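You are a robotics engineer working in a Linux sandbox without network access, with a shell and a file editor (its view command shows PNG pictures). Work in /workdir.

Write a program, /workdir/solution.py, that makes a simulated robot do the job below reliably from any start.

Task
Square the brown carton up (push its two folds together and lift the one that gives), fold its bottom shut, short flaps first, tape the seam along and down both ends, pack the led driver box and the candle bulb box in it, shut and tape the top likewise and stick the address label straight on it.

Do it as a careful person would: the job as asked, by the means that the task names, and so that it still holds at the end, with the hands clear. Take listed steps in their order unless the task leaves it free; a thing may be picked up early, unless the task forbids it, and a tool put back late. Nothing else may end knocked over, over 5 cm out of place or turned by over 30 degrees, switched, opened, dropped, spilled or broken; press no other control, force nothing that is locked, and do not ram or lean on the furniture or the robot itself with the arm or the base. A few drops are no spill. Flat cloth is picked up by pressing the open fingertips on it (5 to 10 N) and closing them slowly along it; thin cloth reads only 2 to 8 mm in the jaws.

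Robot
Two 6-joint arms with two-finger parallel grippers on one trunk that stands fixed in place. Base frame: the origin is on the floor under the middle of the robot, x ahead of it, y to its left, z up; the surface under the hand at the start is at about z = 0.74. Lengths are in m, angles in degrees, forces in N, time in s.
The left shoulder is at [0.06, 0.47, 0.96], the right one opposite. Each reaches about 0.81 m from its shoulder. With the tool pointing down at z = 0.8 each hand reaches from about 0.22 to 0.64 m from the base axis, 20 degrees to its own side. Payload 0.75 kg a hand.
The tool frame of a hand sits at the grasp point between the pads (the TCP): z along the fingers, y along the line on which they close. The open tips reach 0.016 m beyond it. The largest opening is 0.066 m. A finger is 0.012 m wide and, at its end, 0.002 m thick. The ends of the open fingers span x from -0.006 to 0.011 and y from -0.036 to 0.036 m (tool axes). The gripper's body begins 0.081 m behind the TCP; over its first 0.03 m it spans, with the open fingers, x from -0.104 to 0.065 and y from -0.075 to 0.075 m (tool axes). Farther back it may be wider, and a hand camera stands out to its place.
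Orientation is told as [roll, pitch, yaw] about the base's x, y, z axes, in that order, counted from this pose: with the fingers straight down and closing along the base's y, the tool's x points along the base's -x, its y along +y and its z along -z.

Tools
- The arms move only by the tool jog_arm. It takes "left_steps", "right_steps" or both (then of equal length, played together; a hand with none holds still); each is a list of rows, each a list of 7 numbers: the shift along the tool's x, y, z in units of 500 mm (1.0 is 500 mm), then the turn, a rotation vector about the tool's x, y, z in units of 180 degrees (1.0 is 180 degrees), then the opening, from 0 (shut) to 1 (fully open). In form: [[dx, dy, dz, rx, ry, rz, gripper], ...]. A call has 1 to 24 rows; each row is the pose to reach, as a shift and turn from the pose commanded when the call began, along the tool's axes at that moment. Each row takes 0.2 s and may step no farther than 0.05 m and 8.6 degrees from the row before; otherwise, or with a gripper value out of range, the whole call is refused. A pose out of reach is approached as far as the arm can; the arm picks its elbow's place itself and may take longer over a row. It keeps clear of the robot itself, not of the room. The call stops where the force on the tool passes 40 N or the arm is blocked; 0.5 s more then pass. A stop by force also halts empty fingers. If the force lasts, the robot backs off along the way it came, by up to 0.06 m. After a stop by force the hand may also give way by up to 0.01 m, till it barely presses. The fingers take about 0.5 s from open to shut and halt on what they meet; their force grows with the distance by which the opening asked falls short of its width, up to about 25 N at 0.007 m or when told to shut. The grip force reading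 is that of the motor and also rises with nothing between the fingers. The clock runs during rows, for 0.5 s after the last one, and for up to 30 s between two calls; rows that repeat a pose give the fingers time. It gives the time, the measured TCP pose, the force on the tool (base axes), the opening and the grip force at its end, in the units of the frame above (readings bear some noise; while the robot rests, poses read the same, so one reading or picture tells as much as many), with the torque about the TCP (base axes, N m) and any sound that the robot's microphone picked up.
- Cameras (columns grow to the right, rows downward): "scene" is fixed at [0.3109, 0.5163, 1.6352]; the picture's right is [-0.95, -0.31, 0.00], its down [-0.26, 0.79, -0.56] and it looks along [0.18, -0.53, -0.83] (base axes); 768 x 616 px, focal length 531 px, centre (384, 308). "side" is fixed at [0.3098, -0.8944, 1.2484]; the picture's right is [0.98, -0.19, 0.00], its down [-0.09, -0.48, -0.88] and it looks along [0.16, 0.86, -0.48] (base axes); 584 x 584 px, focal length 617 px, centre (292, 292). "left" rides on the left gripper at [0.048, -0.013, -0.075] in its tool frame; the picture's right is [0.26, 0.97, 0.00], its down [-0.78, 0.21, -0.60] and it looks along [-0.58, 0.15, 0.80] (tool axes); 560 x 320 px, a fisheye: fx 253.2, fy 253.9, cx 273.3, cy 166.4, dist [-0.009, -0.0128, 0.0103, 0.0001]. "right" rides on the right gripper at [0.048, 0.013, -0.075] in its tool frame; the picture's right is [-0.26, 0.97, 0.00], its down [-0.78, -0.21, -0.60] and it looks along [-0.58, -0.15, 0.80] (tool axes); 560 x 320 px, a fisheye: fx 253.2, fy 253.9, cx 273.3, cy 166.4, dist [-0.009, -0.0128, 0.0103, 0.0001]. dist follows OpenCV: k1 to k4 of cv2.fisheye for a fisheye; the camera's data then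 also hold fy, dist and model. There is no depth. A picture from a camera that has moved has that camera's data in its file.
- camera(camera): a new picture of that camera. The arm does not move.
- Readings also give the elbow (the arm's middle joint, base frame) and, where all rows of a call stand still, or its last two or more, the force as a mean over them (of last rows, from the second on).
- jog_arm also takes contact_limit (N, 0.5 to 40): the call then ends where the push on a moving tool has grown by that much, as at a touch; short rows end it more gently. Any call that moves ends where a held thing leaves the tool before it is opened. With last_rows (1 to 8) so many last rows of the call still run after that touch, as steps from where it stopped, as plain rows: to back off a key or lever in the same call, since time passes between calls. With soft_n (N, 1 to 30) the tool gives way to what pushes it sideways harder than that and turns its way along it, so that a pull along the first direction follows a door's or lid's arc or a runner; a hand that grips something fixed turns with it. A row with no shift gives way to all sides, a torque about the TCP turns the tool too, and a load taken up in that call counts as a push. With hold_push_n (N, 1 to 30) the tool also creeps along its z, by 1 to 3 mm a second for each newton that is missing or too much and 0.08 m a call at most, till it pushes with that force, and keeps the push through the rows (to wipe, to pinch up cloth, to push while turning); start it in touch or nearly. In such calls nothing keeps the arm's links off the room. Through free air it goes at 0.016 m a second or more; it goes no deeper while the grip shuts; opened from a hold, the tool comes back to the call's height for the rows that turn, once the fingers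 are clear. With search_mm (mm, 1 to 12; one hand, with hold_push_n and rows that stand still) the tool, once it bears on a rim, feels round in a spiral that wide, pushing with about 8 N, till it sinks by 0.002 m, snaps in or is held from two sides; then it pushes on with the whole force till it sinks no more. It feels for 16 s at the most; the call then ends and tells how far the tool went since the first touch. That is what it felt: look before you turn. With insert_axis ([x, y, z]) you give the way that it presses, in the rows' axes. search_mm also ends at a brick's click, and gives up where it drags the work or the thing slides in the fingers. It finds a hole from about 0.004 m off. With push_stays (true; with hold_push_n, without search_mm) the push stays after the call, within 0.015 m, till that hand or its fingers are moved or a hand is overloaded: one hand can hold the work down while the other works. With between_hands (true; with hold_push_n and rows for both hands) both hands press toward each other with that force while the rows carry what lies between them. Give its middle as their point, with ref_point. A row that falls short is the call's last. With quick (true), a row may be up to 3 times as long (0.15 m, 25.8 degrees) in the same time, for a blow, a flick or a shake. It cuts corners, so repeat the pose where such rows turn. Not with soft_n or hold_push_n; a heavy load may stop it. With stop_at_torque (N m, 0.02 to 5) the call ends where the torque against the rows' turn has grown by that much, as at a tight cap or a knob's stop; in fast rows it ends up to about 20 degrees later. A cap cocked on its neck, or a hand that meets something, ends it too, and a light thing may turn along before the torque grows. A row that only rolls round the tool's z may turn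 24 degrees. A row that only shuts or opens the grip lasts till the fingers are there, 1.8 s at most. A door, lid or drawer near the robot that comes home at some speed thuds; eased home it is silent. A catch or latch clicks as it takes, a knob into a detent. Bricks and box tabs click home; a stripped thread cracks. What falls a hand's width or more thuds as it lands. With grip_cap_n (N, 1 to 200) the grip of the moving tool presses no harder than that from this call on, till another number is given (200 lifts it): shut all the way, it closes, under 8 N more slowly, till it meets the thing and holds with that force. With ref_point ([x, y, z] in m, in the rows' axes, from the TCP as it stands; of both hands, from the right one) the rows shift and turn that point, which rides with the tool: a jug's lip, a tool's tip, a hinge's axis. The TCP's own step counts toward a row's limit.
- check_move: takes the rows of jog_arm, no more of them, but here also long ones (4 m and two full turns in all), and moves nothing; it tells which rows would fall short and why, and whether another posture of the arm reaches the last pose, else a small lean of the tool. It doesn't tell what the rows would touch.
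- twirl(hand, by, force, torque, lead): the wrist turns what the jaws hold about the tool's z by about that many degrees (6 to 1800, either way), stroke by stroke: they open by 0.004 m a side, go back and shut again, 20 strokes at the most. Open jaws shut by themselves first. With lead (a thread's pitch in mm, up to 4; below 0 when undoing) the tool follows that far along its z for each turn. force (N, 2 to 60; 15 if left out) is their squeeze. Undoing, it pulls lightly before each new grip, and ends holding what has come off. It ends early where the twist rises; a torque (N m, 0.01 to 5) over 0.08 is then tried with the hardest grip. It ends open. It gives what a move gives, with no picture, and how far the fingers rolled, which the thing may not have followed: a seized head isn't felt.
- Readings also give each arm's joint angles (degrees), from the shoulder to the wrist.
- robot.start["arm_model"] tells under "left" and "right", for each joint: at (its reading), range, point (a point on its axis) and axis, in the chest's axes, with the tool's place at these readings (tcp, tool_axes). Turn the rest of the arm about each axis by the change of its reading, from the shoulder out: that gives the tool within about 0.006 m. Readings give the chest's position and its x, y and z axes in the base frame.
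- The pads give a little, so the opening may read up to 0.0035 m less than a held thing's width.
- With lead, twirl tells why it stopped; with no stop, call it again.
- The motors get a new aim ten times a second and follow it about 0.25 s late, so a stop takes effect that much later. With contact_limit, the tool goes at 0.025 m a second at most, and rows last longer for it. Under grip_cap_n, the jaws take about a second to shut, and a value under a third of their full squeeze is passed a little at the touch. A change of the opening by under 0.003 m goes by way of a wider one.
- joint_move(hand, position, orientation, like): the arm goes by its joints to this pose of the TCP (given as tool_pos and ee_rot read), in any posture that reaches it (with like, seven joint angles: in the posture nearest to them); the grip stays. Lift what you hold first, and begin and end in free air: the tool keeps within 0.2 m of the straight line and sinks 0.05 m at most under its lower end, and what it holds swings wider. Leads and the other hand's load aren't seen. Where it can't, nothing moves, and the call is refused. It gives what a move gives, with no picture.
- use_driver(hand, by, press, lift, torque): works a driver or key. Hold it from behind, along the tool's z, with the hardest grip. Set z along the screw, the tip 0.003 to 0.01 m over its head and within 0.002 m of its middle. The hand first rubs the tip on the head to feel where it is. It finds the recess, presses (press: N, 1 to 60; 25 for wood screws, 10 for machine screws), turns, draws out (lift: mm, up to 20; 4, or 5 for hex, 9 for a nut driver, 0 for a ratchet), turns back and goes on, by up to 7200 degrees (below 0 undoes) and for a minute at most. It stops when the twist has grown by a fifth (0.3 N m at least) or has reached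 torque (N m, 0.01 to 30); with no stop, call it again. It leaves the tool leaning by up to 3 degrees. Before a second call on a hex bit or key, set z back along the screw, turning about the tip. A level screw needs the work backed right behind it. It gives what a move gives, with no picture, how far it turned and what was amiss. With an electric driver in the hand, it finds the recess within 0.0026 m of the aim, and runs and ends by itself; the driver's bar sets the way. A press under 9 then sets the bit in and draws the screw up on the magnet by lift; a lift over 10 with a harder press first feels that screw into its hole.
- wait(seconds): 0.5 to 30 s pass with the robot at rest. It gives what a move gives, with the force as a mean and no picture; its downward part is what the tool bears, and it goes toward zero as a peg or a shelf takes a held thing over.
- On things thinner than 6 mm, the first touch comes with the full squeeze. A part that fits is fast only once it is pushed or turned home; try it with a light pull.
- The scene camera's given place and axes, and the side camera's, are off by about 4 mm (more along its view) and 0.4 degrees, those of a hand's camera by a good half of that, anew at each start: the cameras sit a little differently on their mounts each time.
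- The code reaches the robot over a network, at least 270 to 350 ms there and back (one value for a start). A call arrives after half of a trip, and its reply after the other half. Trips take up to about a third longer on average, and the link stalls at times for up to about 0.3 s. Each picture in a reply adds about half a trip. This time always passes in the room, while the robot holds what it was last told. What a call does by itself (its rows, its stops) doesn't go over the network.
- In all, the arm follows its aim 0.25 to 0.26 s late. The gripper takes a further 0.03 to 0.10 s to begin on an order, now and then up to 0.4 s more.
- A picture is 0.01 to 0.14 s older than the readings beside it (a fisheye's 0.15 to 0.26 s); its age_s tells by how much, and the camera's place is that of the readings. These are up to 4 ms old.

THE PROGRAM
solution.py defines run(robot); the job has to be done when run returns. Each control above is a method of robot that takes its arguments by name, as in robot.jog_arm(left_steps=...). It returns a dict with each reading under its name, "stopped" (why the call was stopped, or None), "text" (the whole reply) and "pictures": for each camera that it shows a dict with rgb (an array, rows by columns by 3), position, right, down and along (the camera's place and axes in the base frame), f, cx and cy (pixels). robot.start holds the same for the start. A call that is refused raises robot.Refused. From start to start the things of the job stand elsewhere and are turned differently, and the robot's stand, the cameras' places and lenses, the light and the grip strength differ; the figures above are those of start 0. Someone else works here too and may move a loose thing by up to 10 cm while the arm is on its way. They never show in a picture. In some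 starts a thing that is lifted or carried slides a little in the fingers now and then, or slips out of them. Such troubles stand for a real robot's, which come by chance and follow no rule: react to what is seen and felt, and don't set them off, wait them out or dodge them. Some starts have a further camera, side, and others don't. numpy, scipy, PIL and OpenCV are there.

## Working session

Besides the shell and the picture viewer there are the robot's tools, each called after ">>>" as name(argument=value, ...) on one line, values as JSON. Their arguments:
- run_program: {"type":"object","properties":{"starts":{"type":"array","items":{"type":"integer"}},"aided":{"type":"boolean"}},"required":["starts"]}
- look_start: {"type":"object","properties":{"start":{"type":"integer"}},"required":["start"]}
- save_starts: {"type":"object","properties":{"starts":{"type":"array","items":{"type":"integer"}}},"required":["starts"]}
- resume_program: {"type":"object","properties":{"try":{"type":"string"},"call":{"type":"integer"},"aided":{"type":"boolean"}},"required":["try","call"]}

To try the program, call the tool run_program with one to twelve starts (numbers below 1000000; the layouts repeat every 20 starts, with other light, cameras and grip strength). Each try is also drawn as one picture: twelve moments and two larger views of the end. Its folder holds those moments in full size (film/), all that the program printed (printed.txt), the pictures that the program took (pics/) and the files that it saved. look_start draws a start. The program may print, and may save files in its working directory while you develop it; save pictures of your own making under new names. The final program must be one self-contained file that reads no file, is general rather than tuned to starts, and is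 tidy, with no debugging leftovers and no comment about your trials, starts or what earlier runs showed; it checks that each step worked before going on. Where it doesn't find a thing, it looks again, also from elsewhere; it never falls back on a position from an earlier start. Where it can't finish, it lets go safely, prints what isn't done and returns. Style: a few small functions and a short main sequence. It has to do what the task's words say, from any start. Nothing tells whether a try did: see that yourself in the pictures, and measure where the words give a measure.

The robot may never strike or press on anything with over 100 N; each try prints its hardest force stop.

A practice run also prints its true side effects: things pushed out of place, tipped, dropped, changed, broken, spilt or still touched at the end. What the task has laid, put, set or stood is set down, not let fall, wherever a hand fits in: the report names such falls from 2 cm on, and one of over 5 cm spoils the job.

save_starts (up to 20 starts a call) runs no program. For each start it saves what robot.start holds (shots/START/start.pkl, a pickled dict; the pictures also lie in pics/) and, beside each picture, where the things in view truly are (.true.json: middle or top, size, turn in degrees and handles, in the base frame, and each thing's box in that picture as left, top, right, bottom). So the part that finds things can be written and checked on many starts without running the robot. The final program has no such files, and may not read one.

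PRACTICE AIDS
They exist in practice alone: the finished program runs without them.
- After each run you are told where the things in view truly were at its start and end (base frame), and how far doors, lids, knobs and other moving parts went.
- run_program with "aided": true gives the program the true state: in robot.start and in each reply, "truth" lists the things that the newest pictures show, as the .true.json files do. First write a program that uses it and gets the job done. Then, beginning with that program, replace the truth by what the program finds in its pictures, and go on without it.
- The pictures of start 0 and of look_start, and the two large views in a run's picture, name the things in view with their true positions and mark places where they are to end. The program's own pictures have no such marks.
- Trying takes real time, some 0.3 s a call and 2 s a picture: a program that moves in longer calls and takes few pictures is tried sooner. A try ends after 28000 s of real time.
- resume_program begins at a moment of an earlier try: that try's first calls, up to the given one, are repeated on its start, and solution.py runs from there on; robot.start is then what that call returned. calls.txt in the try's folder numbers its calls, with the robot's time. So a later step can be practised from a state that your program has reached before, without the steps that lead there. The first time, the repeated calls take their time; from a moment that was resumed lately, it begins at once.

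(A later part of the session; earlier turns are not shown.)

```bash
cd /workdir; cat src/c_carton.py src/d_tape.py
```

```text
# ---------------------------------------------------------------- squaring the carton up

def pair(pose):
    """The aims of the left and the right hand from pose(-1) and pose(1)."""
    return pose(-1), pose(1)


def drag_flat(rig, start, *goals):
    """Drags the flat carton with the left fingertips pressed on its middle."""
    points = [p + 0.009 * Z for p in (start, *goals)]
    axes = reach_down(rig.left, points, heading(70))
    rig.approach(rig.left, Aim(points[0] + 0.07 * Z, axes, 0), Aim(points[0] + 0.015 * Z))
    rig.go(rig.left, Aim(points[0], force=-5 * Z), *map(Aim, points[1:]), step=0.015, hold=1)
    rig.shift(rig.left, 0.07 * Z)


def push_track(flat, corner, angle):
    """Contact points, push directions and centres while a push near a corner turns the flat carton."""
    track, centre, n = [], flat.centre, 1 + int(abs(angle) / 4)
    for i in range(n + 1):
        u = rot(Z, angle * i / n) @ flat.u
        push = corner * np.sign(angle) * left_of(u)
        track.append((centre + corner * 0.145 * u - 0.121 * push, push, centre))
        centre = centre + push * 0.08 * np.radians(abs(angle) / n)
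    return track


def turning_plan(rig, flat, angle):
    """The corner to push and the shift that gives the flat carton and the hand room for the turn."""
    plans = []
    for corner in (1, -1):
        track = push_track(flat, corner, angle)
        shift = vec(max(0.43, rig.edge + 0.16), 0.24, TABLE) - (track[0][2] + track[-1][2]) / 2
        xs = [(point - 0.03 * push + shift)[0] for point, push, _ in track]
        extra = max(0.28 - min(xs), 0) - max(max(xs) - 0.63, 0)
        plans.append((abs(extra), corner, shift + extra * X))
    return min(plans)[1:]


def turn_flat(rig, flat, angle):
    """Turns the flat carton by about that angle with a push on its edge."""
    angle = np.clip(angle - 2 * np.sign(angle), -60, 60) / 1.1
    corner, shift = turning_plan(rig, flat, angle)
    if norm(shift) > 0.03:
        drag_flat(rig, flat.centre, flat.centre + shift)
        return
    track = [(point - 0.010 * push + 0.004 * Z, push) for point, push, _ in push_track(flat, corner, angle)]
    axes = reach_down(rig.left, [point - 0.03 * push for point, push in track], heading(70))
    first, last = track[0][0] - 0.022 * track[0][1], track[-1][0] - 0.012 * track[-1][1]
    rig.approach(rig.left, Aim(first + 0.07 * Z, axes, 0), Aim(first))
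    rig.go(rig.left, *[Aim(point) for point, _ in track], Aim(last), step=0.015)
    rig.shift(rig.left, 0.07 * Z)


def place_flat(rig):
    """Brings the flat carton between the hands, the fold that gives on the right."""
    goal = vec(np.clip(rig.edge + 0.1, 0.365, 0.41), 0.04, TABLE)
    for _ in range(24):
        flat = find_flat(rig)
        angle = wrap(-90 - yaw_of(flat.u))
        near = norm(flat.centre - goal) < 0.06
        if abs(angle) > (12 if near else 6):
            turn_flat(rig, flat, angle)
        elif norm(flat.centre - goal) > 0.02:
            drag_flat(rig, flat.centre, vec(goal[0], flat.centre[1], TABLE), goal)
        else:
            return flat
    raise Trouble("the flat carton does not go to its place")


def chisel(tube):
    """The left hand as a stop at the fold that stays on the table."""
    return Aim(tube.centre - 0.101 * tube.u + 0.003 * Z, lean(tube.u, 42, -tube.u), 0)


def on_wall(tube, angle, along, out=0.0):
    """A point on the lying tube's right wall when that stands at the given angle."""
    up, normal = tube.u * cos(angle) + Z * sin(angle), tube.u * sin(angle) - Z * cos(angle)
    return tube.centre + 0.1 * tube.u + 0.0037 * Z + along * up + out * normal


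def open_tube(rig, flat):
    """Pushes the two folds together and lifts the right one till the walls stand."""
    u, tube = flat.u, Tube(flat.centre - 0.07 * flat.u, flat.u, 0)
    ramp = lambda tilt: lean(-u, tilt, -left_of(u))
    stop, lift = chisel(tube), Aim(flat.centre + 0.173 * u + 0.006 * Z, ramp(32), 1)
    apart = stop._replace(tip=stop.tip - 0.013 * u), lift._replace(tip=lift.tip + 0.013 * u)
    rig.approach_both(raised_pair(apart, 0.1), raised_pair(apart, 0.012))
    rig.both([aim._replace(tip=aim.tip - 0.003 * Z, force=-2 * Z) for aim in apart], hold=2)
    stop = stop._replace(tip=at_height(stop.tip, rig.left.measured()[0][2]))
    low = at_height(lift.tip, rig.right.measured()[0][2] - 0.002)
    squeeze = lambda force, tip, tilt=32: (stop._replace(force=force * u), Aim(tip, ramp(tilt), 1, -force * u))
    rig.both(squeeze(3, low), step=0.006, hold=1)
    rig.both(squeeze(5, low + 0.017 * Z), step=0.006, hold=1)
    rig.both(squeeze(12, low + 0.017 * Z), hold=2)
    arc = [(17, 0.141, 8, 35), (37, 0.138, 5, 40), (57, 0.134, 4, 45), (77, 0.129, 4, 50), (86, 0.129, 3, 50)]
    arc += [(70, 0.131, 0, 48), (50, 0.135, 0, 45), (30, 0.138, 0, 45)]
    rig.both(*[squeeze(force, on_wall(tube, angle, r), tilt) for angle, r, force, tilt in arc], step=0.012)
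    rig.shift(rig.right, 0.05 * u)
    rig.shift(rig.right, 0.1 * Z)


def hook(tube, angle, force=NONE):
    """The right hand with one finger behind the right wall and the other over the top wall."""
    axes = lean(-tube.u, np.interp(angle, [37, 90], [60, 32]), Z - tube.u)
    return Aim(on_wall(tube, angle, 0.128, 0.007) + 0.015 * axes[:, 1], axes, 0.45, force)


def set_creases(rig, tube, most):
    """Bends the walls past square, so far that they spring back to square."""
    u, start = tube.u, hook(tube, tube.angle)
    clear = start._replace(tip=start.tip + 0.04 * u)
    rig.approach(rig.right, raised(clear, 0.08), clear)
    rig.go(rig.right, start, *[hook(tube, a, -3 * u) for a in np.linspace(tube.angle, 90, 6)], step=0.012)
    rig.go(rig.right, Aim(rig.right.aim().tip - 0.004 * Z, force=-3 * u - 8 * Z), hold=1)
    top = lambda a: Aim(on_wall(tube, a, 0.14) - 0.058 * u + 0.003 * Z, lean(u, 38, -u), 0,
                        -np.interp(a, [90, 130], [10, 5]) * Z)
    aside = rig.left.aim().tip - 0.04 * u
    rig.go(rig.left, Aim(aside + 0.01 * Z, force=NONE), Aim(at_height(aside, TABLE + 0.185)),
           raised(top(90), 0.035), raised(top(90), 0.008))
    rig.go(rig.left, top(90), hold=1)
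    rig.go(rig.right, Aim(rig.right.aim().tip + 0.015 * Z + 0.01 * u, force=NONE),
           Aim(rig.right.aim().tip + 0.06 * Z + 0.1 * u))
    angles = np.linspace(90, most, 7)
    rig.go(rig.left, *map(top, angles), step=0.012, hold=2)
    rig.go(rig.left, *[raised(top(a), 0.004) for a in np.linspace(most, 100, 4)], step=0.015)
    rig.shift(rig.left, 0.06 * Z)


def square_up(rig):
    """Makes a square tube of the flat carton."""
    open_tube(rig, place_flat(rig))
    tube = find_tube(rig, arms=[rig.right])
    if tube.angle < 20:
        raise Trouble("the carton did not open")
    set_creases(rig, tube, 133)


def clamp(centre, axis, half, pitch, roll=0, force=0):
    """Both hands on opposite walls; axis points to the right hand, roll turns about it."""
    return pair(lambda s: Aim(centre + s * half * axis, rot(axis, roll) @ facing(-s * axis, pitch),
                              0.75, -s * force * axis))


def work_place(rig):
    """Where the standing carton is folded and taped, and the direction of its seam there."""
    x = np.clip(rig.edge + 0.095, 0.35, 0.405)
    return vec(x, -0.5 * (x - 0.35), TABLE), heading(-27 - 100 * (x - 0.35))


def stand_up(rig):
    """Stands the lying tube on its top flaps."""
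    tube = find_tube(rig)
    centre = on_wall(tube, tube.angle, 0.07) - 0.1 * tube.u
    place = vec(work_place(rig)[0][0] + 0.015, 0.02, TABLE + 0.121)
    wide = clamp(centre, tube.u, 0.135, 35)
    carry = [clamp(at_height(centre, TABLE + 0.155), tube.u, 0.104, 15, 0, 8),
             clamp(place + 0.034 * Z, -Y, 0.104, 0, -90, 8)]
    rig.approach_both(raised_pair(wide, 0.12), wide, then=carry)
    rig.both(clamp(centre, tube.u, 0.104, 35, 0, 8), step=0.01, hold=2)
    rig.both(*carry, step=0.02, turn=5)
    rig.both(clamp(place, -Y, 0.104, 0, -90, 8), step=0.01, hold=1)
    rig.both(clamp(place, -Y, 0.13, 0, -90), step=0.01)
    rig.both(clamp(place + 0.13 * Z, -Y, 0.18, 20, -45))


# ---------------------------------------------------------------- folding the flaps

def straddle(carton, s, inside, height, tilt, grip=1.0, force=NONE):
    """A hand across the end wall at s: its inner fingertip so far inside it and above its hinge."""
    u = carton.u
    axes = rot(u, 8) @ lean(-s * u, tilt, -u)
    finger = carton.centre + s * (0.1 - inside) * u + (height - 0.002) * Z
    return Aim(finger - s * 0.033 * grip * axes[:, 1], axes, grip, force)


def on_short(carton, s, angle):
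    """The inner finger on the short flap at s, which is folded in by that angle."""
    up, push = vec(sin(angle), cos(angle)), vec(cos(angle), -sin(angle))
    inside, height = 0.04 * up - 0.004 * push
    force = 3 * (-s * carton.u * push[0] + Z * push[1])
    return straddle(carton, s, inside, height, np.interp(angle, [0, 90], [25, 5]), force=force)


def deep(carton, s, grip=1.0, force=NONE):
    """A hand with the end wall at s midway between its fingers."""
    return straddle(carton, s, 0.033 * grip, -0.02, 0, grip, force)


def push_shorts(rig, carton, then=()):
    """Folds both short flaps in from outside and dips the inner fingers into the carton."""
    ready = pair(lambda s: straddle(carton, s, -0.04, 0.048, 25))
    rig.approach_both(raised_pair(ready, 0.07), ready, then=then)
    rig.both(*[pair(lambda s: on_short(carton, s, a)) for a in range(0, 91, 15)], step=0.012)
    rig.both(pair(lambda s: deep(carton, s, 1, 2 * s * carton.u - 3.5 * Z)), step=0.008, hold=1)


def fold_bottom_shorts(rig):
    """Creases the short flaps against the walls and, holding it by them, turns the carton for taping."""
    carton = find_carton(rig, INVERTED)
    place, u = work_place(rig)
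    turn = wrap(yaw_of(u) - yaw_of(carton.u))
    way = [carton._replace(centre=carton.centre + t * at_height(place - carton.centre, 0) + 0.008 * Z,
                           u=rot(Z, t * turn) @ carton.u) for t in np.linspace(0, 1, 7)]
    goal = way[-1]._replace(centre=way[-1].centre - 0.008 * Z)
    carry = [pair(lambda s: deep(c, s, 0)) for c in way + [goal]]
    push_shorts(rig, carton, carry)
    rig.both(pair(lambda s: deep(carton, s, 0)), hold=3)
    if not all(0.002 < arm.width < 0.012 for arm in rig.arms):
        raise Trouble("the short flaps are not pinched")
    rig.both(*carry, step=0.015, turn=4, hold=1)
    rig.both(pair(lambda s: deep(goal, s)), hold=1)
    rig.both(pair(lambda s: straddle(goal, s, 0.025, 0.01, 0)), step=0.015)
    rig.shift(rig.arms, 0.085 * Z)


def on_long(carton, s, angle, out=0.007, press=1.0):
    """A hand on the long flap on its side s, which is folded in by that angle."""
    inward = s * left_of(carton.u)
    up, push = inward * sin(angle) + Z * cos(angle), inward * cos(angle) - Z * sin(angle)
    tip = carton.centre - 0.07 * inward + 0.055 * up - out * push
    force = press * 0.12 * (0.42 * max(angle, 0) + 5) * push
    axes = facing(inward, np.interp(angle, [0, 90], [25, 40])) if s < 0 else lean(inward, 40, left_of(inward))
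    return Aim(tip, axes, 0.7, force)


def fold_bottom_longs(rig):
    """Creases both long flaps at once; they spring half open again."""
    carton = find_carton(rig, INVERTED)
    ready = pair(lambda s: on_long(carton, s, 0, 0.025, 0))
    fold = [pair(lambda s: on_long(carton, s, a)) for a in range(0, 91, 15)]
    rig.approach_both(raised_pair(ready, 0.06), ready, then=fold)
    rig.both(*fold, step=0.012, hold=1)
    rig.both(pair(lambda s: on_long(carton, s, 40, 0.015, 0)), raised_pair(ready, 0.06))


# ---------------------------------------------------------------- taping

# In the gun's own axes (x from the handle to the head, z along the roll's axle), from its middle.
ROLLER, GUN_GRASP = vec(0.141, -0.050, 0), vec(-0.050, -0.018, -0.021)

# The gun in the jaws: where the fingertips are on it, and their angle to its handle.
Grasp = namedtuple("Grasp", "tip pivot")

# The roller, from an edge of the carton: how far along the tape's way and how far up it is, the slope of
# the handle, how far its push pries the gun round between the jaws, that push, and the gun's yaw.
Stroke = namedtuple("Stroke", "along up slope pry push lift yaw", defaults=(0, 0, 0))


def gun_aim(grasp, edge, way, stroke):
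    along, up, slope, pry, push, lift, yaw = stroke
    x, y = -way * cos(slope) - Z * sin(slope), -way * sin(slope) + Z * cos(slope)
    gun = rot(Z, yaw) @ np.c_[x, y, np.cross(x, y)]
    return Aim(edge + along * way + up * Z + gun @ (grasp.tip - ROLLER),
               gun @ rot(Z, -pry) @ lean(X, 90 - grasp.pivot, Y), 0, push * way + lift * Z)


def felt_pry(arm, grasp, edge, way):
    """How far the gun is pried round in the jaws, given that its roller is on the near wall."""
    def gap(pry):
        tip, axes = arm.measured()
        roller = tip + axes @ lean(X, 90 - grasp.pivot, Y).T @ rot(Z, pry) @ (ROLLER - grasp.tip)
        return abs((roller - edge) @ way - 0.012)
    return min(range(-15, 9), key=gap)


def gun_grasp(gun):
    axes = rot(Z, yaw_of(gun.u))
    return Aim(gun.centre + axes @ GUN_GRASP, axes @ lean(X, 30, Y), 0.8)


def take_gun(rig):
    """Lifts the tape gun by its handle and returns where it lay."""
    arm, gun = rig.right, find_gun(rig)
    grasp = gun_grasp(gun)
    back = grasp._replace(tip=grasp.tip - 0.06 * grasp.axes[:, 2])
    rig.approach(arm, raised(back, 0.08), back)
    rig.go(arm, grasp, step=0.015, hold=1)
    rig.go(arm, Aim(grip=0), hold=3)
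    if not 0.015 < arm.width < 0.03:
        raise Trouble("the tape gun is not in the jaws")
    axes = lean(X, 40, Y)
    arm.contact, arm.load = axes.T @ (ROLLER - GUN_GRASP), (axes.T @ (0.02 * X - GUN_GRASP), 3.0)
    rig.go(arm, Aim(grasp.tip + 0.07 * Z), Aim(grasp.tip + vec(-0.02, 0, 0.16)), step=0.015)
    rig.shift(arm, vec(-0.1, 0, 0.1))
    return gun


def return_gun(rig, gun, pry):
    """Lays the tape gun where it was."""
    arm, down = rig.right, gun_grasp(gun)._replace(grip=0)
    rig.approach(arm, down._replace(tip=down.tip + vec(-0.12, 0, 0.26)), Aim(down.tip + vec(-0.02, 0, 0.16)))
    down = down._replace(axes=rot(Z, -0.7 * pry) @ down.axes)
    rig.go(arm, raised(down, 0.07), step=0.02)
    arm.contact, arm.load = NONE, (NONE, 0.0)
    rig.go(arm, raised(down, 0.004), step=0.008, hold=1)
    rig.go(arm, Aim(grip=0.8), hold=2)
    rig.shift(arm, 0.01 * Z - 0.06 * down.axes[:, 2], step=0.015)
    rig.shift(arm, 0.12 * Z)


def hold_seam(rig, carton):
    """Presses both long flaps shut with the left fingers astride the seam, toward its near end."""
    toward = rot(Z, -14) @ carton.u
    spot = Aim(carton.centre - 0.053 * carton.u + 0.008 * Z, facing(toward, 55), 1)
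    rig.approach(rig.left, raised(spot, 0.09), raised(spot, 0.045))
    rig.go(rig.left, spot._replace(grip=0.85, force=-16 * Z), step=0.008, hold=1)
    if rig.left.measured()[0][2] > spot.tip[2] + 0.006:
        raise Trouble("the long flaps do not shut")


def hold_beside_seam(rig, carton):
    """Moves the left hand out of the gun's way, to press on the left flap alone."""
    inward = -left_of(carton.u)
    spot = Aim(carton.centre - 0.05 * inward + 0.008 * Z, lean(inward, 52, left_of(inward)), 0.7)
    aside = spot._replace(tip=spot.tip - 0.06 * inward + 0.03 * Z)
    rig.shift(rig.left, 0.025 * Z)
    rig.go(rig.left, Aim(rig.left.aim().tip - 0.1 * inward), aside, raised(spot, 0.015), raised(spot, 0.004))
    rig.go(rig.left, spot._replace(force=-16 * Z), hold=1)


def roll(rig, grasp, edge, way, *strokes, step=0.007, **options):
    rig.go(rig.right, *[gun_aim(grasp, edge, way, Stroke(*s)) for s in strokes], step=step, **options)
    report(rig, str(strokes[-1][:3]))


def stick_far_end(rig, grasp, edge, way, push):
    """Sticks the tape's end on the far wall and rolls it up over the edge; tells whether tape ran."""
    for slope in range(72, 56, -1):
        press = gun_aim(grasp, edge, way, Stroke(-0.013, -0.045, slope, 12, yaw=-5))
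        if 0 < rig.right.postures(press.tip, press.axes)[1][3] < HIGH[3] - 7:
            break
    clear = lambda up: Stroke(-0.032, up, slope, -1, yaw=-5)
    rig.approach(rig.right, *[gun_aim(grasp, edge, way, clear(up)) for up in (0.05, 0)],
                 then=[gun_aim(grasp, edge, way, Stroke(0.1, 0.01, 55, 0))], step=0.015)
    rig.heard = ""
    roll(rig, grasp, edge, way, clear(-0.045), (-0.013, -0.045, slope, 12, push, 0, -5), hold=2)
    roll(rig, grasp, edge, way, (-0.013, -0.025, slope, 12, push, 1, -5), (-0.012, -0.008, slope - 2, 11, 7, 1, -3),
         (-0.012, 0.005, slope - 3, 6, 4, 1, -1), (-0.006, 0.019, slope - 3, 2, 1))
    return "rip" in rig.heard


def finish_near_end(rig, grasp, edge, way):
    """Rolls the tape down the near wall and cuts it by tipping the blade in; returns the gun's pry."""
    def press(up, slope, push, **options):
        roll(rig, grasp, edge, way, (0.012, up, slope, felt_pry(rig.right, grasp, edge, way), -push), **options)

    roll(rig, grasp, edge, way, (0.008, 0.016, 38, 2), (0.026, 0.002, 30, 2), (0.026, -0.022, 24, 2))
    roll(rig, grasp, edge, way, (0.008, -0.022, 24, 1, -2.5), hold=1)
    for up in (-0.02, -0.035, -0.05):
        press(up, 24, 6.5, hold=1)
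    rig.heard = ""
    for up, slope in product((-0.049, -0.058), range(40, 61, 4)):
        press(up, slope, 3.5, turn=3, hold=1)
        if "snap" in rig.heard:
            break
    pry = felt_pry(rig.right, grasp, edge, way)
    roll(rig, grasp, edge, way, (0.035, -0.04, 52, pry), (0.035, 0.04, 54, pry), (0, 0.06, 56, pry),
         (-0.1, 0.08, 60, pry), step=0.015)
    return pry


def lay_tape(rig, carton):
    """Runs the gun up the far wall, along the seam and down the near wall; returns its pry."""
    way = -carton.u
    far, near = [carton.centre + s * 0.1037 * way + 0.0037 * Z for s in (-1, 1)]
    rig.ref = far, way
    for pivot, push in ((45, 7.5), (45, 10), (55, 9), (37, 9)):
        grasp = Grasp(vec(-0.049, -0.014, -0.013), pivot)
        if stick_far_end(rig, grasp, far, way, push):
            break
    else:
        raise Trouble("the tape does not stick on the far wall")
    roll(rig, grasp, far, way, (0.006, 0.016, 62, 2, 1), (0.012, 0.011, 61, 6, 1.5, -6), (0.09, 0.011, 58, 9, 1.5, -7),
         step=0.01)
    hold_beside_seam(rig, carton)
    rig.ref = near, way
    roll(rig, grasp, near, way, (-0.06, 0.011, 50, 10, 1.5, -6), (-0.01, 0.011, 44, 9, 1, -5), step=0.01)
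    return finish_near_end(rig, Grasp(grasp.tip - 0.003 * X, grasp.pivot + 3), near, way)


def tape_seam(rig, height):
    """Tapes the upper seam, from down the far wall to down the near one."""
    carton = find_carton(rig, height)
    hold_seam(rig, carton)
    gun = take_gun(rig)
    return_gun(rig, gun, lay_tape(rig, carton))
    rig.shift(rig.left, 0.08 * Z + 0.05 * left_of(carton.u))
```

```bash
cd /workdir; cat src/e_pack.py src/f_label.py dev.py dry.py exp.py solution.py ed.py last.sh
```

```text
# ---------------------------------------------------------------- turning over and packing

def turn_over(rig):
    """Lifts the carton by its long walls and stands it on its taped bottom."""
    carton = find_carton(rig, INVERTED)
    place, u = work_place(rig)
    centre, start, end = carton.centre - 0.0505 * Z, -left_of(carton.u), -left_of(u)
    first = lambda height, half, pitch, force: clamp(centre + height * Z, start, half, -pitch, 198, force)
    last = lambda height, half, pitch, force: clamp(place + height * Z, end, half, pitch, 18, force)
    carry = [first(0.07, 0.074, 5, 9)]
    carry += [clamp(place + 0.2 * Z, end, 0.074, 0, roll, 9) for roll in range(168, 17, -30)]
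    carry += [last(0.13, 0.074, 20, 9), last(0.07, 0.074, 38, 9)]
    rig.approach_both(first(0.1, 0.12, 18, 0), first(0, 0.105, 18, 0), then=carry)
    rig.both(first(0, 0.074, 18, 9), step=0.01, hold=2)
    rig.both(*carry, step=0.02, turn=5)
    rig.both(last(0.052, 0.074, 38, 9), step=0.006, hold=1)
    rig.both(last(0.056, 0.1, 38, 0), step=0.01)
    rig.both(last(0.1, 0.13, 30, 0), last(0.24, 0.16, 30, 0))


def inside_long(carton, s, angle, gap=0.004, press=1.0):
    """Shut fingers on the inner face of the long flap on its side s, which is bent out by that angle."""
    inward = s * left_of(carton.u)
    up, push = Z * cos(angle) - inward * sin(angle), -inward * cos(angle) - Z * sin(angle)
    axes = facing(inward, 60) if s < 0 else lean(inward, 30, -inward)
    return Aim(carton.centre - 0.07 * inward + 0.052 * up - gap * push, axes, 0,
               press * 0.12 * (0.42 * angle + 5) * push)


def spread_longs(rig):
    """Bends both long flaps outward to make room for the hand."""
    carton = find_carton(rig, UPRIGHT)
    ready = pair(lambda s: inside_long(carton, s, 0, 0.024, 0))
    bend = [pair(lambda s: inside_long(carton, s, a)) for a in range(10, 71, 15)]
    rig.approach_both(raised_pair(ready, 0.07), ready, then=bend)
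    rig.both(*bend, step=0.012, hold=1)
    rig.both(pair(lambda s: inside_long(carton, s, 30, 0.015, 0)), raised_pair(ready, 0.07))


def pick_box(rig, arm, box, then=()):
    """Lifts a box by its long sides."""
    grasps = [Aim(at_height(box.centre, TABLE + 0.018), facing(s * box.u, 90), 1) for s in (1, -1)]
    grasp = min(grasps, key=lambda aim: abs(arm.postures(aim.tip, aim.axes)[0][5] + 60))
    rig.approach(arm, raised(grasp, 0.2), raised(grasp, 0.05), then=then)
    rig.go(arm, grasp, step=0.012, hold=1)
    rig.go(arm, Aim(grip=0), hold=2)
    if not 0.042 < arm.width < 0.056:
        raise Trouble("the box is not in the jaws")
    arm.load = NONE, 1.5
    rig.shift(arm, 0.23 * Z)


def let_go(rig, arm):
    arm.load = NONE, 0.0
    rig.go(arm, Aim(grip=0.9), hold=2)
    rig.shift(arm, 0.07 * Z, step=0.015)
    rig.shift(arm, 0.11 * Z)


def lower_box(rig, carton, side):
    """Sets the box in the right hand down in the carton, against its far end and on one side."""
    arm, u = rig.right, carton.u
    spot = at_height(carton.centre + side * 0.034 * left_of(u), TABLE + 0.039)
    axes = rot(u, side * 13) @ facing(u, 90)
    over, *down = [within_reach(arm, Aim(spot + along * u + height * Z, axes, 0))
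                   for along, height in ((0.01, 0.2), (0.01, 0.09), (0.015, 0.03), (0.03, 0.012), (0.03, 0))]
    rig.swing({arm: [over, *down]})
    rig.go(arm, *down, step=0.012, hold=1)
    let_go(rig, arm)


def move_carton(rig, carton, place, u):
    """Takes the standing carton by its long walls to a place on the table, its seam along u."""
    hold = lambda spot, axis, up, half, force: clamp(at_height(spot, carton.centre[2] - 0.035 + up), -left_of(axis),
                                                     half, -18, 162, force)
    carry = [hold(carton.centre, carton.u, 0.008, 0.074, 9), hold(place, u, 0.008, 0.074, 9), hold(place, u, 0, 0.074, 9)]
    rig.approach_both(hold(carton.centre, carton.u, 0.13, 0.12, 0), hold(carton.centre, carton.u, 0, 0.1, 0), then=carry)
    rig.both(hold(carton.centre, carton.u, 0, 0.074, 9), step=0.01, hold=2)
    rig.both(*carry, step=0.012, turn=3, hold=1)
    rig.both(hold(place, u, 0, 0.1, 0), step=0.01)
    rig.both(hold(place, u, 0.15, 0.13, 0))


def on_far_short(carton, angle, out=0.007, press=1.0):
    """The right hand's shut fingers on the far short flap, which is folded in by that angle."""
    u = carton.u
    up, push = Z * cos(angle) - u * sin(angle), -u * cos(angle) - Z * sin(angle)
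    tip = carton.centre + 0.102 * u - 0.0037 * Z + 0.05 * up - out * push
    return Aim(tip, rot(u, 12) @ facing(-u, np.interp(angle, [0, 90], [85, 65])), 0, press * 0.13 * (0.42 * angle + 5) * push)


def fold_top(rig):
    """Folds the top flaps, the short ones first, and creases them so that they stay half shut."""
    carton = find_carton(rig, UPRIGHT)
    u, aside = carton.u, carton._replace(centre=carton.centre - 0.022 * left_of(carton.u))
    ready = straddle(aside, -1, -0.04, 0.048, 25), on_far_short(aside, 0, 0.035, 0)
    rig.approach_both(raised_pair(ready, 0.06), ready)
    rig.both(*[(on_short(aside, -1, a), on_far_short(aside, a)) for a in range(0, 91, 15)], step=0.012)
    rig.both((deep(aside, -1, 1, -2 * u - 3.5 * Z), on_far_short(aside, 100, 0.003)), step=0.008, hold=1)
    rig.go(rig.left, deep(aside, -1, 0), hold=3)
    if not 0.002 < rig.left.width < 0.012:
        raise Trouble("the near short flap is not pinched")
    rig.go(rig.left, deep(aside, -1), hold=1)
    rig.go(rig.left, straddle(aside, -1, 0.025, 0.01, 0), step=0.015)
    rig.shift(rig.left, 0.085 * Z)
    near = carton._replace(centre=carton.centre - 0.04 * u)
    ready = on_long(near, -1, -35, 0.025, 0)
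    rig.approach(rig.left, raised(ready._replace(tip=ready.tip + 0.015 * left_of(u)), 0.09), ready)
    rig.go(rig.left, *[on_long(near, -1, a) for a in range(-30, 91, 15)], step=0.012)
    rig.go(rig.left, Aim(force=-12 * Z))
    rig.shift(rig.right, 0.1 * Z - 0.02 * left_of(u))
    far = carton._replace(centre=carton.centre + 0.03 * u)
    ready = on_long(far, 1, -35, 0.025, 0)
    rig.approach(rig.right, raised(ready._replace(tip=ready.tip - 0.015 * left_of(u)), 0.09), ready)
    rig.go(rig.right, *[on_long(far, 1, a) for a in range(-30, 91, 15)], step=0.012, hold=1)
    rig.both((on_long(near, -1, 40, 0.015, 0), on_long(far, 1, 40, 0.015, 0)),
             (raised(on_long(near, -1, 0, 0.025, 0), 0.06), raised(on_long(far, 1, 0, 0.025, 0), 0.06)))


# ---------------------------------------------------------------- labelling

def pinch(toward, pitch):
    """Hand axes with one finger above the other, pitched below a level direction, the camera on the left."""
    return lean(toward, 90 - pitch, Z)


def take_label(rig):
    """Peels the label off the feeder by the end that stands out; returns its angle to the fingers."""
    arm, label = rig.right, find_label(rig)
    along = left_of(label.u)
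    toward = heading(np.clip(yaw_of(along), -14, 40))
    grasp = Aim(label.centre - 0.044 * along - 0.003 * Z, pinch(toward, 24), 0.45)
    back = grasp._replace(tip=grasp.tip - 0.035 * toward)
    rig.approach(arm, raised(back, 0.1), back)
    rig.go(arm, grasp, step=0.01, hold=1)
    rig.go(arm, Aim(grip=0), hold=3)
    if arm.width > 0.003:
        raise Trouble("the jaws caught the feeder")
    peel = ((0, 0.013, 30), (0.004, 0.028, 35), (0.01, 0.048, 35), (0.008, 0.073, 30), (-0.03, 0.13, 20))
    rig.go(arm, *[Aim(grasp.tip + on * along + up * Z, pinch(toward, pitch)) for on, up, pitch in peel], step=0.008)
    return yaw_of(along) - yaw_of(toward)


def dab(carton, along, grip, force=0.0, up=0.0):
    """The left fingertips on the carton's top, so far along the seam and astride it."""
    return Aim(carton.centre + along * carton.u + (0.005 + up) * Z, lean(-carton.u, 12, left_of(carton.u)), grip, -force * Z)


def stick_label(rig, carton, angle):
    """Lays the label on the carton from its far end, and presses it down."""
    u, top = carton.u, carton.centre + 0.0037 * Z
    toward = rot(Z, -angle) @ u
    swing = lambda slope, pitch: Aim(top + 0.057 * u + 0.101 * (Z * sin(slope) - u * cos(slope)), pinch(toward, pitch), 0)
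    rig.approach(rig.right, raised(swing(35, 20), 0.07), raised(swing(35, 20), 0.02), then=[swing(4, 24)])
    peek(rig)
    for slope in (35, 25, 15, 8, 4):
        rig.go(rig.right, swing(slope, np.interp(slope, [4, 35], [24, 20])), step=0.006, hold=1)
        peek(rig)
    rig.approach(rig.left, dab(carton, 0.015, 0.6, up=0.08), dab(carton, 0.015, 0.6, up=0.01))
    rig.go(rig.left, dab(carton, 0.015, 0.6, 8), hold=1)
    peek(rig, "scene")
    rig.go(rig.right, Aim(rig.right.aim().tip + 0.003 * Z, grip=0.1), hold=2)
    rig.shift(rig.right, -0.04 * toward + 0.002 * Z, step=0.006)
    peek(rig, "scene")
    rig.shift(rig.right, -0.04 * toward + 0.08 * Z - 0.08 * left_of(u))
"""development harness: logging, state pickles, truth stubs"""
import sys,os,glob,pickle,traceback,json,time
import numpy as np
np.set_printoptions(precision=4,suppress=True,linewidth=170)
def load(parts=None):
    import types
    m=types.ModuleType('prog'); sys.modules['prog']=m
    for f in sorted(glob.glob('/workdir/src/*.py')): exec(compile(open(f).read(),os.path.basename(f),'exec'),m.__dict__)
    return m
P=load(); from prog import *
OFFS={10:{'left':vec(0.1,0.2,-0.8,-1.0,2.0,-3.4),'right':vec(0.6,0.5,-0.3,-2.4,0.2,-0.5)},
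      11:{'left':vec(1.6,0.1,-0.2,-3.4,-0.7,2.6),'right':vec(-0.9,0.2,-0.3,2.2,1.1,0.4)}}
mm=lambda v:'['+' '.join('%d'%round(x*1000) for x in v)+']'
def note(rig,r):
    rig.tr={t['name']:t for t in r.get('truth',[])}; rig.truth.update(rig.tr); rig.last={k:v for k,v in r.items() if k not in('pictures','truth')} if 'left_ee_rot' in r else rig.last
def save(rig):
    r=rig.robot; rig.robot=None; pickle.dump(rig,open(f'state_{rig.n}.pkl','wb')); rig.robot=r
_call=Rig.call
def call(rig,name,**k):
    if rig.n>rig.saved: pass
    r=_call(rig,name,**k); rig.n+=1; note(rig,r)
    if r.get('stopped'): print('  STOPPED',rig.n,name,r['stopped'][:130])
    if name=='joint_move': print('  anchor',rig.n,k['hand'])
    for l in r['text'].split('\n'):
        if not l.startswith(('time','left_','right_','chest','taken','stops so far','stopped in','left joints allow','right joints allow')): print('  >>',rig.n,l[:170])
    return r
Rig.call=call
def saving(f):
    def g(rig,*a,**k):
        try: return f(rig,*a,**k)
        finally:
            save(rig)
            if VERBOSE[0] and f.__name__=='play': report(rig,([s.name for s in traceback.extract_stack() if s.filename[1]=='_' and s.name not in('move','go','both','shift','approach','approach_both','attempt')]or[''])[-1][:11])
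    return g
VERBOSE=[0]
Rig.play=saving(Rig.play); Rig.anchor=saving(Rig.anchor)
def true_hold(rig):
    g=rig.tr.get('blue tape gun')
    if not g: return
    p,R=rig.right.measured(); c=R.T@(vec(*g['centre'])-p); d=c-R.T@(vec(*g['handles'][0])-p)
    piv=np.degrees(np.arctan2(-d[0],d[2])); pry=np.degrees(np.arcsin(d[1]/norm(d)))-10.8
    G=(rot(Z,-pry)@lean(X,90-piv,Y)).T
    return -G.T@c,piv,pry,R@G,p+R@(c+G@ROLLER)
def rel(rig,p):
    if not hasattr(rig,'ref'): return p
    e,w=rig.ref; return vec((p-e)@w,(p-e)@left_of(w),(p-e)[2])
def report(rig,tag=''):
    s=f'[{rig.n}] {tag}'
    for a in rig.arms[rig.right.load[1]>0:]:
        p,R=a.measured(); t=f" {a.name[0].upper()}{mm(p)} e{mm(p-a.aim().tip)}"+(' w%.1f'%(a.width*1e3) if a.grip==0 and a.width>0.001 else '')
        if t!=rig.shown.get(a.name): s+=t
        rig.shown[a.name]=t
    T=rig.tr; c=T.get('brown carton')
    t=(f" c{mm(c['centre'])} y{c.get('yaw',999):.0f} t{c.get('tilt')}" if c else '')+' '+' '.join(''.join(w[0] for w in k.split()[2:4])+'%.0f'%v['now'] for k,v in sorted(T.items()) if 'now' in v and 'carton' in k and abs(v['now'])>2 and 'back wall' not in k and 'right wall' not in k)
    if t!=rig.shown.get('c'): s+=t
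    rig.shown['c']=t
    if rig.right.load[1] and true_hold(rig):
        tip,piv,pry,G,ro=true_hold(rig)
        s+=f" piv{piv:.0f} pry{pry:.1f} al{-np.degrees(np.arctan2(G[2,0],G[2,1])):.0f} roller{mm(rel(rig,ro))} tip{mm(tip)}"
    print(s)
def held_report(rig,tag=''):
    if HELD[0] and 'rgb' in (p:=photograph(rig,'right')) and true_hold(rig):
        pickle.dump(dict(pic=p,hold=true_hold(rig),reading=rig.right.reading,width=rig.right.width),open(f'held_{rig.n}.pkl','wb'))
    report(rig,tag)
HELD=[0]
P.report=held_report
def start(robot,state=None,offs=None,edge=0.25):
    sys.stdout=open('log.txt','w',buffering=1)
    if state: rig=pickle.load(open(state,'rb')); rig.robot=robot
    else:
        rig=Rig(robot); rig.n=0; rig.saved=0; rig.truth={}; rig.shown={}; rig.edge=edge
        if offs:
            for a in rig.arms: a.errors[:6]=OFFS[offs][a.name]; a.restart()
    note(rig,robot.start); return rig
# ---- truth
def t_theta(T):
    for k in('left','right'):
        if f'brown carton {k} wall' in T: return T[f'brown carton {k} wall']['now']
    return 180-T['brown carton back wall']['now']
def flat_of(T):
    c=T['brown carton inside']; u=heading(c['yaw']); return Thing(at_height(c.get('centre') or c['top'],TABLE)+0.0445*left_of(u)+0.07*u,u)
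def t_flat(rig):
    return flat_of(rig.truth)
def t_tube(rig):
    c=rig.truth['brown carton']; return Tube(at_height(c['centre'],TABLE),heading(c['yaw']),t_theta(rig.tr))
def t_carton(rig,height):
    T=rig.truth; end='bottom' if height>0.88 else 'top'; F={k:T[f'brown carton {k} {end} flap'] for k in('left','right','front','back')}
    p={k:vec(*f['pivot']) for k,f in F.items()}; c=np.mean(list(p.values()),0); u=unit(at_height(np.cross(p['front']-p['back'],Z),0))
    a=vec(*F['front']['axis']); u=unit(at_height(p['left']-p['right'],0)); u=u*np.sign(u@vec(1,-1,0))
    sh=sorted(('left','right'),key=lambda k:p[k]@u); lo=sorted(('front','back'),key=lambda k:-p[k]@left_of(u))
    return Carton(at_height(c,height),u,t_theta(T)-90,vec(*[F[k]['now'] for k in sh]),vec(*[F[k]['now'] for k in lo]))
def t_thing(rig,name):
    t=rig.truth[name]; return Thing(vec(*t['centre']),heading(t['yaw']))
def photograph(rig,name):
    p=rig.call('camera',camera=name)['pictures'][name]; save(rig); return p
def keep(rig,kind,pics,true):
    pickle.dump(dict(kind=kind,pics=pics,true=true,truth=dict(rig.truth),joints={a.name:a.joints for a in rig.arms},errors={a.name:a.errors for a in rig.arms}),open(f'look_{rig.n}_{kind}.pkl','wb'))
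    print(f'[{rig.n}] look',kind,*[mm(v) if i==0 else '%.0f'%yaw_of(v) if i==1 and np.ndim(v)==1 else np.round(v) for i,v in enumerate(true)]); return true
def stub():
    P.photograph=photograph
    P.find_flat=lambda rig: keep(rig,'flat',[],t_flat(rig))
    P.find_tube=lambda rig,arms=None: keep(rig,'tube',watch(rig,t_tube(rig).centre+0.07*Z,arms or rig.arms),t_tube(rig))
    P.find_carton=lambda rig,h: keep(rig,'carton',watch(rig,t_carton(rig,h).centre-0.03*Z,rig.arms),t_carton(rig,h))
    def find_gun(rig):
        g=Thing(vec(0.66,-0.474,0.769),heading(-3)); rig.swing({rig.right:[viewpoint(rig.right,g.centre,0,62,0.3,180)]}); p=[photograph(rig,'right')]
        return keep(rig,'gun',p,t_thing(rig,'blue tape gun') if 'blue tape gun' in rig.truth else g)
    P.find_gun=find_gun
    def gun_in_hand(rig):
        p=[photograph(rig,'right')]; h=true_hold(rig); keep(rig,'held',p,h[:2] if h else ()); return Grasp(vec(-0.049,-0.014,-0.013),50.5)
    P.gun_in_hand=gun_in_hand
    def find_label(rig):
        l=t_thing(rig,'address label'); rig.swing({rig.right:[viewpoint(rig.right,l.centre,60,55,0.28,180)]})
        return keep(rig,'label',[photograph(rig,'right'),photograph(rig,'scene')],t_thing(rig,'address label'))
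    P.find_label=find_label
    def peek(rig,cam='left'):
        photograph(rig,cam); l=rig.tr.get('address label'); print('   label',{k:v for k,v in (l or {}).items() if k not in('name','box','size')})
    P.peek=peek
def ends(rig,c):
    far, near = [c.centre - s * 0.1037 * c.u -0.02*Z for s in (-1, 1)]
    rig.shift(rig.left,vec(0,0.1,0.05))
    rig.swing({rig.right:[viewpoint(rig.right,far,yaw_of(c.u)+130,35,0.24)]}); photograph(rig,'right')
    rig.swing({rig.right:[viewpoint(rig.right,far,60,45,0.3)]})
    rig.swing({rig.left:[viewpoint(rig.left,near,-65,52,0.27)]}); photograph(rig,'left')
"""run exp.py against ideal kinematics with ideal things"""
import re,tempfile
from dev import *
import dev
from scipy.spatial.transform import Rotation as Rot
src=open('/workdir/exp.py').read(); m=re.search(r"'(/workdir/runs/[^']*pkl)'",src)
BODY=np.array([[0,0,0],[-.035,.075,-.097],[-.035,-.075,-.097],[.025,.075,-.097],[.025,-.075,-.097],[.065,0.02,-.095],[.065,-0.02,-.095],[-.11,.02,-.094],[-.11,-.02,-.094],[-.11,0,-.146],[0,0,-.2]])
class Fake:
    class Refused(Exception): pass
    def __init__(s):
        if m: r=pickle.load(open(m.group(1),'rb')); s.start=dict(r.last,truth=list(r.truth.values())); s.arms={a.name:a for a in r.arms}
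        else:
            s.start=pickle.load(open('/workdir/shots/10/start.pkl','rb')); s.start['truth']=json.load(open('/workdir/shots/10/pics/000_scene.true.json'))['things']; s.arms={h:Arm(h,s.start) for h in('left','right')}
        s.st=dict(s.start); s.sent={h:a.sent for h,a in s.arms.items()}; s.n=0; s.rows=0
    def out(s,**k): return dict(s.st,stopped=None,text='time\nheard: rip, snap',**k)
    def put(s,h,p,R):
        s.sent[h]=(p,R)
    def sync(s):
        rig=sys._getframe(2).f_locals['self']
        for a in rig.arms:
            q=a.planned-a.errors[:6]; p,R=a.forward(q); s.st[a.name+'_tool_pos']=list(p-TIP*R[:,2]); s.st[a.name+'_joint angles']=list(np.insert(q,2,0))
            s.st[a.name+'_ee_rot']=list(Rot.from_matrix(R@DOWN).as_euler('xyz',degrees=True))
    def jog_arm(s,**k):
        B={h:[s.sent[h]]*24 for h in s.sent}; w=sys._getframe(1); names=[f.name for f in traceback.extract_stack() if f.filename[1]=='_' and f.filename[0]!='a']; tag=names[-1] if names else ''
        for h in('left','right'):
            p0,R0=s.sent[h]; p0=p0-TIP*R0[:,2]; last=(p0,R0); L=[]
            for r in k.get(h+'_steps',[]):
                p,R=p0+R0@vec(*r[:3])*.5,R0@rot(vec(*r[3:6]),180)
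                if norm(p-last[0])>0.05 or norm(turn_between(R,last[1]))>8.6: print('DRY: row too long',h,tag)
                s.sent[h]=(p+TIP*R[:,2],R); last=(p,R); L.append(s.sent[h]); s.rows+=1
            if L: B[h]=L; s.st[h+'_grip_width']=0.022 if 'gun' in tag else 0.05 if 'box' in tag else 0.0 if 'label' in tag else 0.005
        n=len(next(iter(k.values()))); pts={h:np.array([p+BODY@R.T for p,R in B[h][:n]]) for h in B}
        d=np.linalg.norm(pts['left'][:,1:,None]-pts['right'][:,None,1:],axis=-1).min()
        if d<0.035: print('DRY: hands near %.3f'%d,tag)
        for h in B:
            if h+'_steps' not in k: continue
            Q=pts[h][:,1:].reshape(-1,3)
            if Q[:,2].min()<0.755: print('DRY: body low',h,mm(Q[Q[:,2].argmin()]),tag)
            bad=Q[(Q[:,0]<0.187)&(Q[:,2]<0.85)]
            if len(bad): print('DRY: platform',h,mm(bad[0]),tag)
            bad=Q[(Q[:,0]>0.62+(Q[:,2]-0.74)*0.7)&(Q[:,1]>-0.1)]
            if len(bad): print('DRY: leaflet',h,mm(bad[0]),tag)
        s.sync(); return s.out()
    def joint_move(s,**k):
        R=Rot.from_euler('xyz',k['orientation'],degrees=True).as_matrix()@DOWN; s.sent[k['hand']]=(vec(*k['position'])+TIP*R[:,2],R); s.sync(); return s.out()
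    def wait(s,seconds): return s.out()
    def camera(s,camera): return s.out(pictures={camera:{'rgb':0}})
def ideal(edge=None):
    """perception that returns what each step expects"""
    def carton(rig,h):
        who=sys._getframe(1).f_code.co_name; p,u=work_place(rig)
        if who=='fold_bottom_shorts': p,u=vec(p[0]+0.015,0.02,0),-Y
        c=Carton(at_height(p,h),u,0,vec(0,0),vec(0,0)); watch(rig,c.centre-0.03*Z,rig.arms); return c
    P.photograph=photograph; P.find_carton=carton
    goal=lambda rig:vec(np.clip(rig.edge + 0.1, 0.365, 0.41), 0.04, TABLE)
    P.find_flat=lambda rig:Thing(goal(rig),-Y)
    def tube(rig,arms=None):
        t=Tube(goal(rig)+0.07*Y,-Y,37 if arms else 88); watch(rig,t.centre+0.07*Z,arms or rig.arms); return t
    P.find_tube=tube; P.gun_in_hand=lambda rig:Grasp(vec(-0.049,-0.014,-0.013),50.5)
os.chdir(tempfile.mkdtemp()); so=sys.stdout; dev.save=lambda rig:0
_stub=stub
def stub(): _stub(); ideal()
_sw=Rig.swing
def sw(rig,paths):
    _sw(rig,paths)
    if len(sys.argv)>1: print('  swing',traceback.extract_stack()[-3].name,*[a.name[0]+str(a.planned.round().astype(int).tolist()) for a in paths])
Rig.swing=sw
_pl=Rig.play
def pl(rig,tracks):
    names=[f.name for f in traceback.extract_stack() if f.filename[1]=='_']
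    if 'swing' not in names:
        for a,t in tracks.items():
            Q=np.array([a.planned]+[x[0] for x in t]); m=min((Q-LOW).min(),(HIGH-Q).min()); st=max(a.stretch(*a.forward(q)) for q in Q)
            if abs(Q[:,4]).min()<10 or m<8 or st>0.585: print('DRY:',[n for n in names if n not in('move','go','both','g')][-2:],a.name,'q4 %.0f margin %.0f stretch %.3f'%(abs(Q[:,4]).min(),m,st),Q[0].round().astype(int).tolist(),Q[-1].round().astype(int).tolist())
    _pl(rig,tracks)
Rig.play=pl
F=Fake()
try: DRY=1; exec(src,globals()); main(F); err='ok'
except Exception: err=traceback.format_exc()[-900:]
sys.stdout=so; L=open('log.txt').read().split('\n')
L=[l[:200] for l in L if l.startswith('DRY') or (len(sys.argv)>1 and 'swing' in l and not l.startswith('['))]
print('\n'.join(l for i,l in enumerate(L) if l not in L[max(i-3,0):i]),err,F.rows,'rows')
def main(robot):
    rig=start(robot); D=[]
    def shot(cam,tag):
        p=photograph(rig,cam); a={'left':rig.left,'right':rig.right}.get(cam)
        D.append(dict(tag=tag,cam=cam,pic=p,joints=a and a.joints,truth=dict(rig.truth),seen=list(rig.tr)))
    rest(rig,*rig.arms); shot('scene','scene')
    V=[(75,50,.46,0),(45,48,.48,-70),(105,48,.45,70),(80,68,.46,130),(20,65,.5,-20),(70,38,.5,80)]
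    c=t_flat(rig).centre
    for a in rig.arms:
        for v in V:
            rig.swing({a:[viewpoint(a,c,-a.side*v[0],v[1],v[2],a.side*v[3])]}); shot(a.name,'flat')
        if a is rig.left: rest(rig,a)
    a=rig.right
    for n in rig.truth:
        if n.endswith(' box'):
            b=t_thing(rig,n); rig.swing({a:[viewpoint(a,b.centre,60,62,0.43)]}); shot('right',n)
    b=t_thing(rig,'address label'); rig.swing({a:[viewpoint(a,b.centre,50,55,0.42)]}); shot('right','label')
    b=t_thing(rig,'blue tape gun') if 'blue tape gun' in rig.truth else b._replace(centre=b.centre+vec(0.05,-0.2,-0.04)); rig.swing({a:[viewpoint(a,b.centre,0,62,0.43,180)]}); shot('right','gun')
    shot('scene','scene2')
    pickle.dump(D,open('D.pkl','wb'))
import sys; sys.path.insert(0,'/workdir')
from dev import *
def run(robot):
    try:
        exec(open('/workdir/exp.py').read(),globals()); main(robot)
    except Exception: print(traceback.format_exc()[-900:])
def sub(f,a,b):
    f=[x for x in __import__('glob').glob('/workdir/src/*.py') if x.split('/')[-1].startswith(f)][0] if not f.endswith('.py') else f
    s=open(f).read(); assert s.count(a)==1,(f,s.count(a),a); open(f,'w').write(s.replace(a,b))
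#!/bin/bash
# last.sh [from to]: lines of the newest log
R=$(ls -d runs/* | sort -V | tail -1); echo $R $(wc -l < $R/log.txt); sed -n "${1:-1},${2:-60}p" $R/log.txt | cut -c1-190
```

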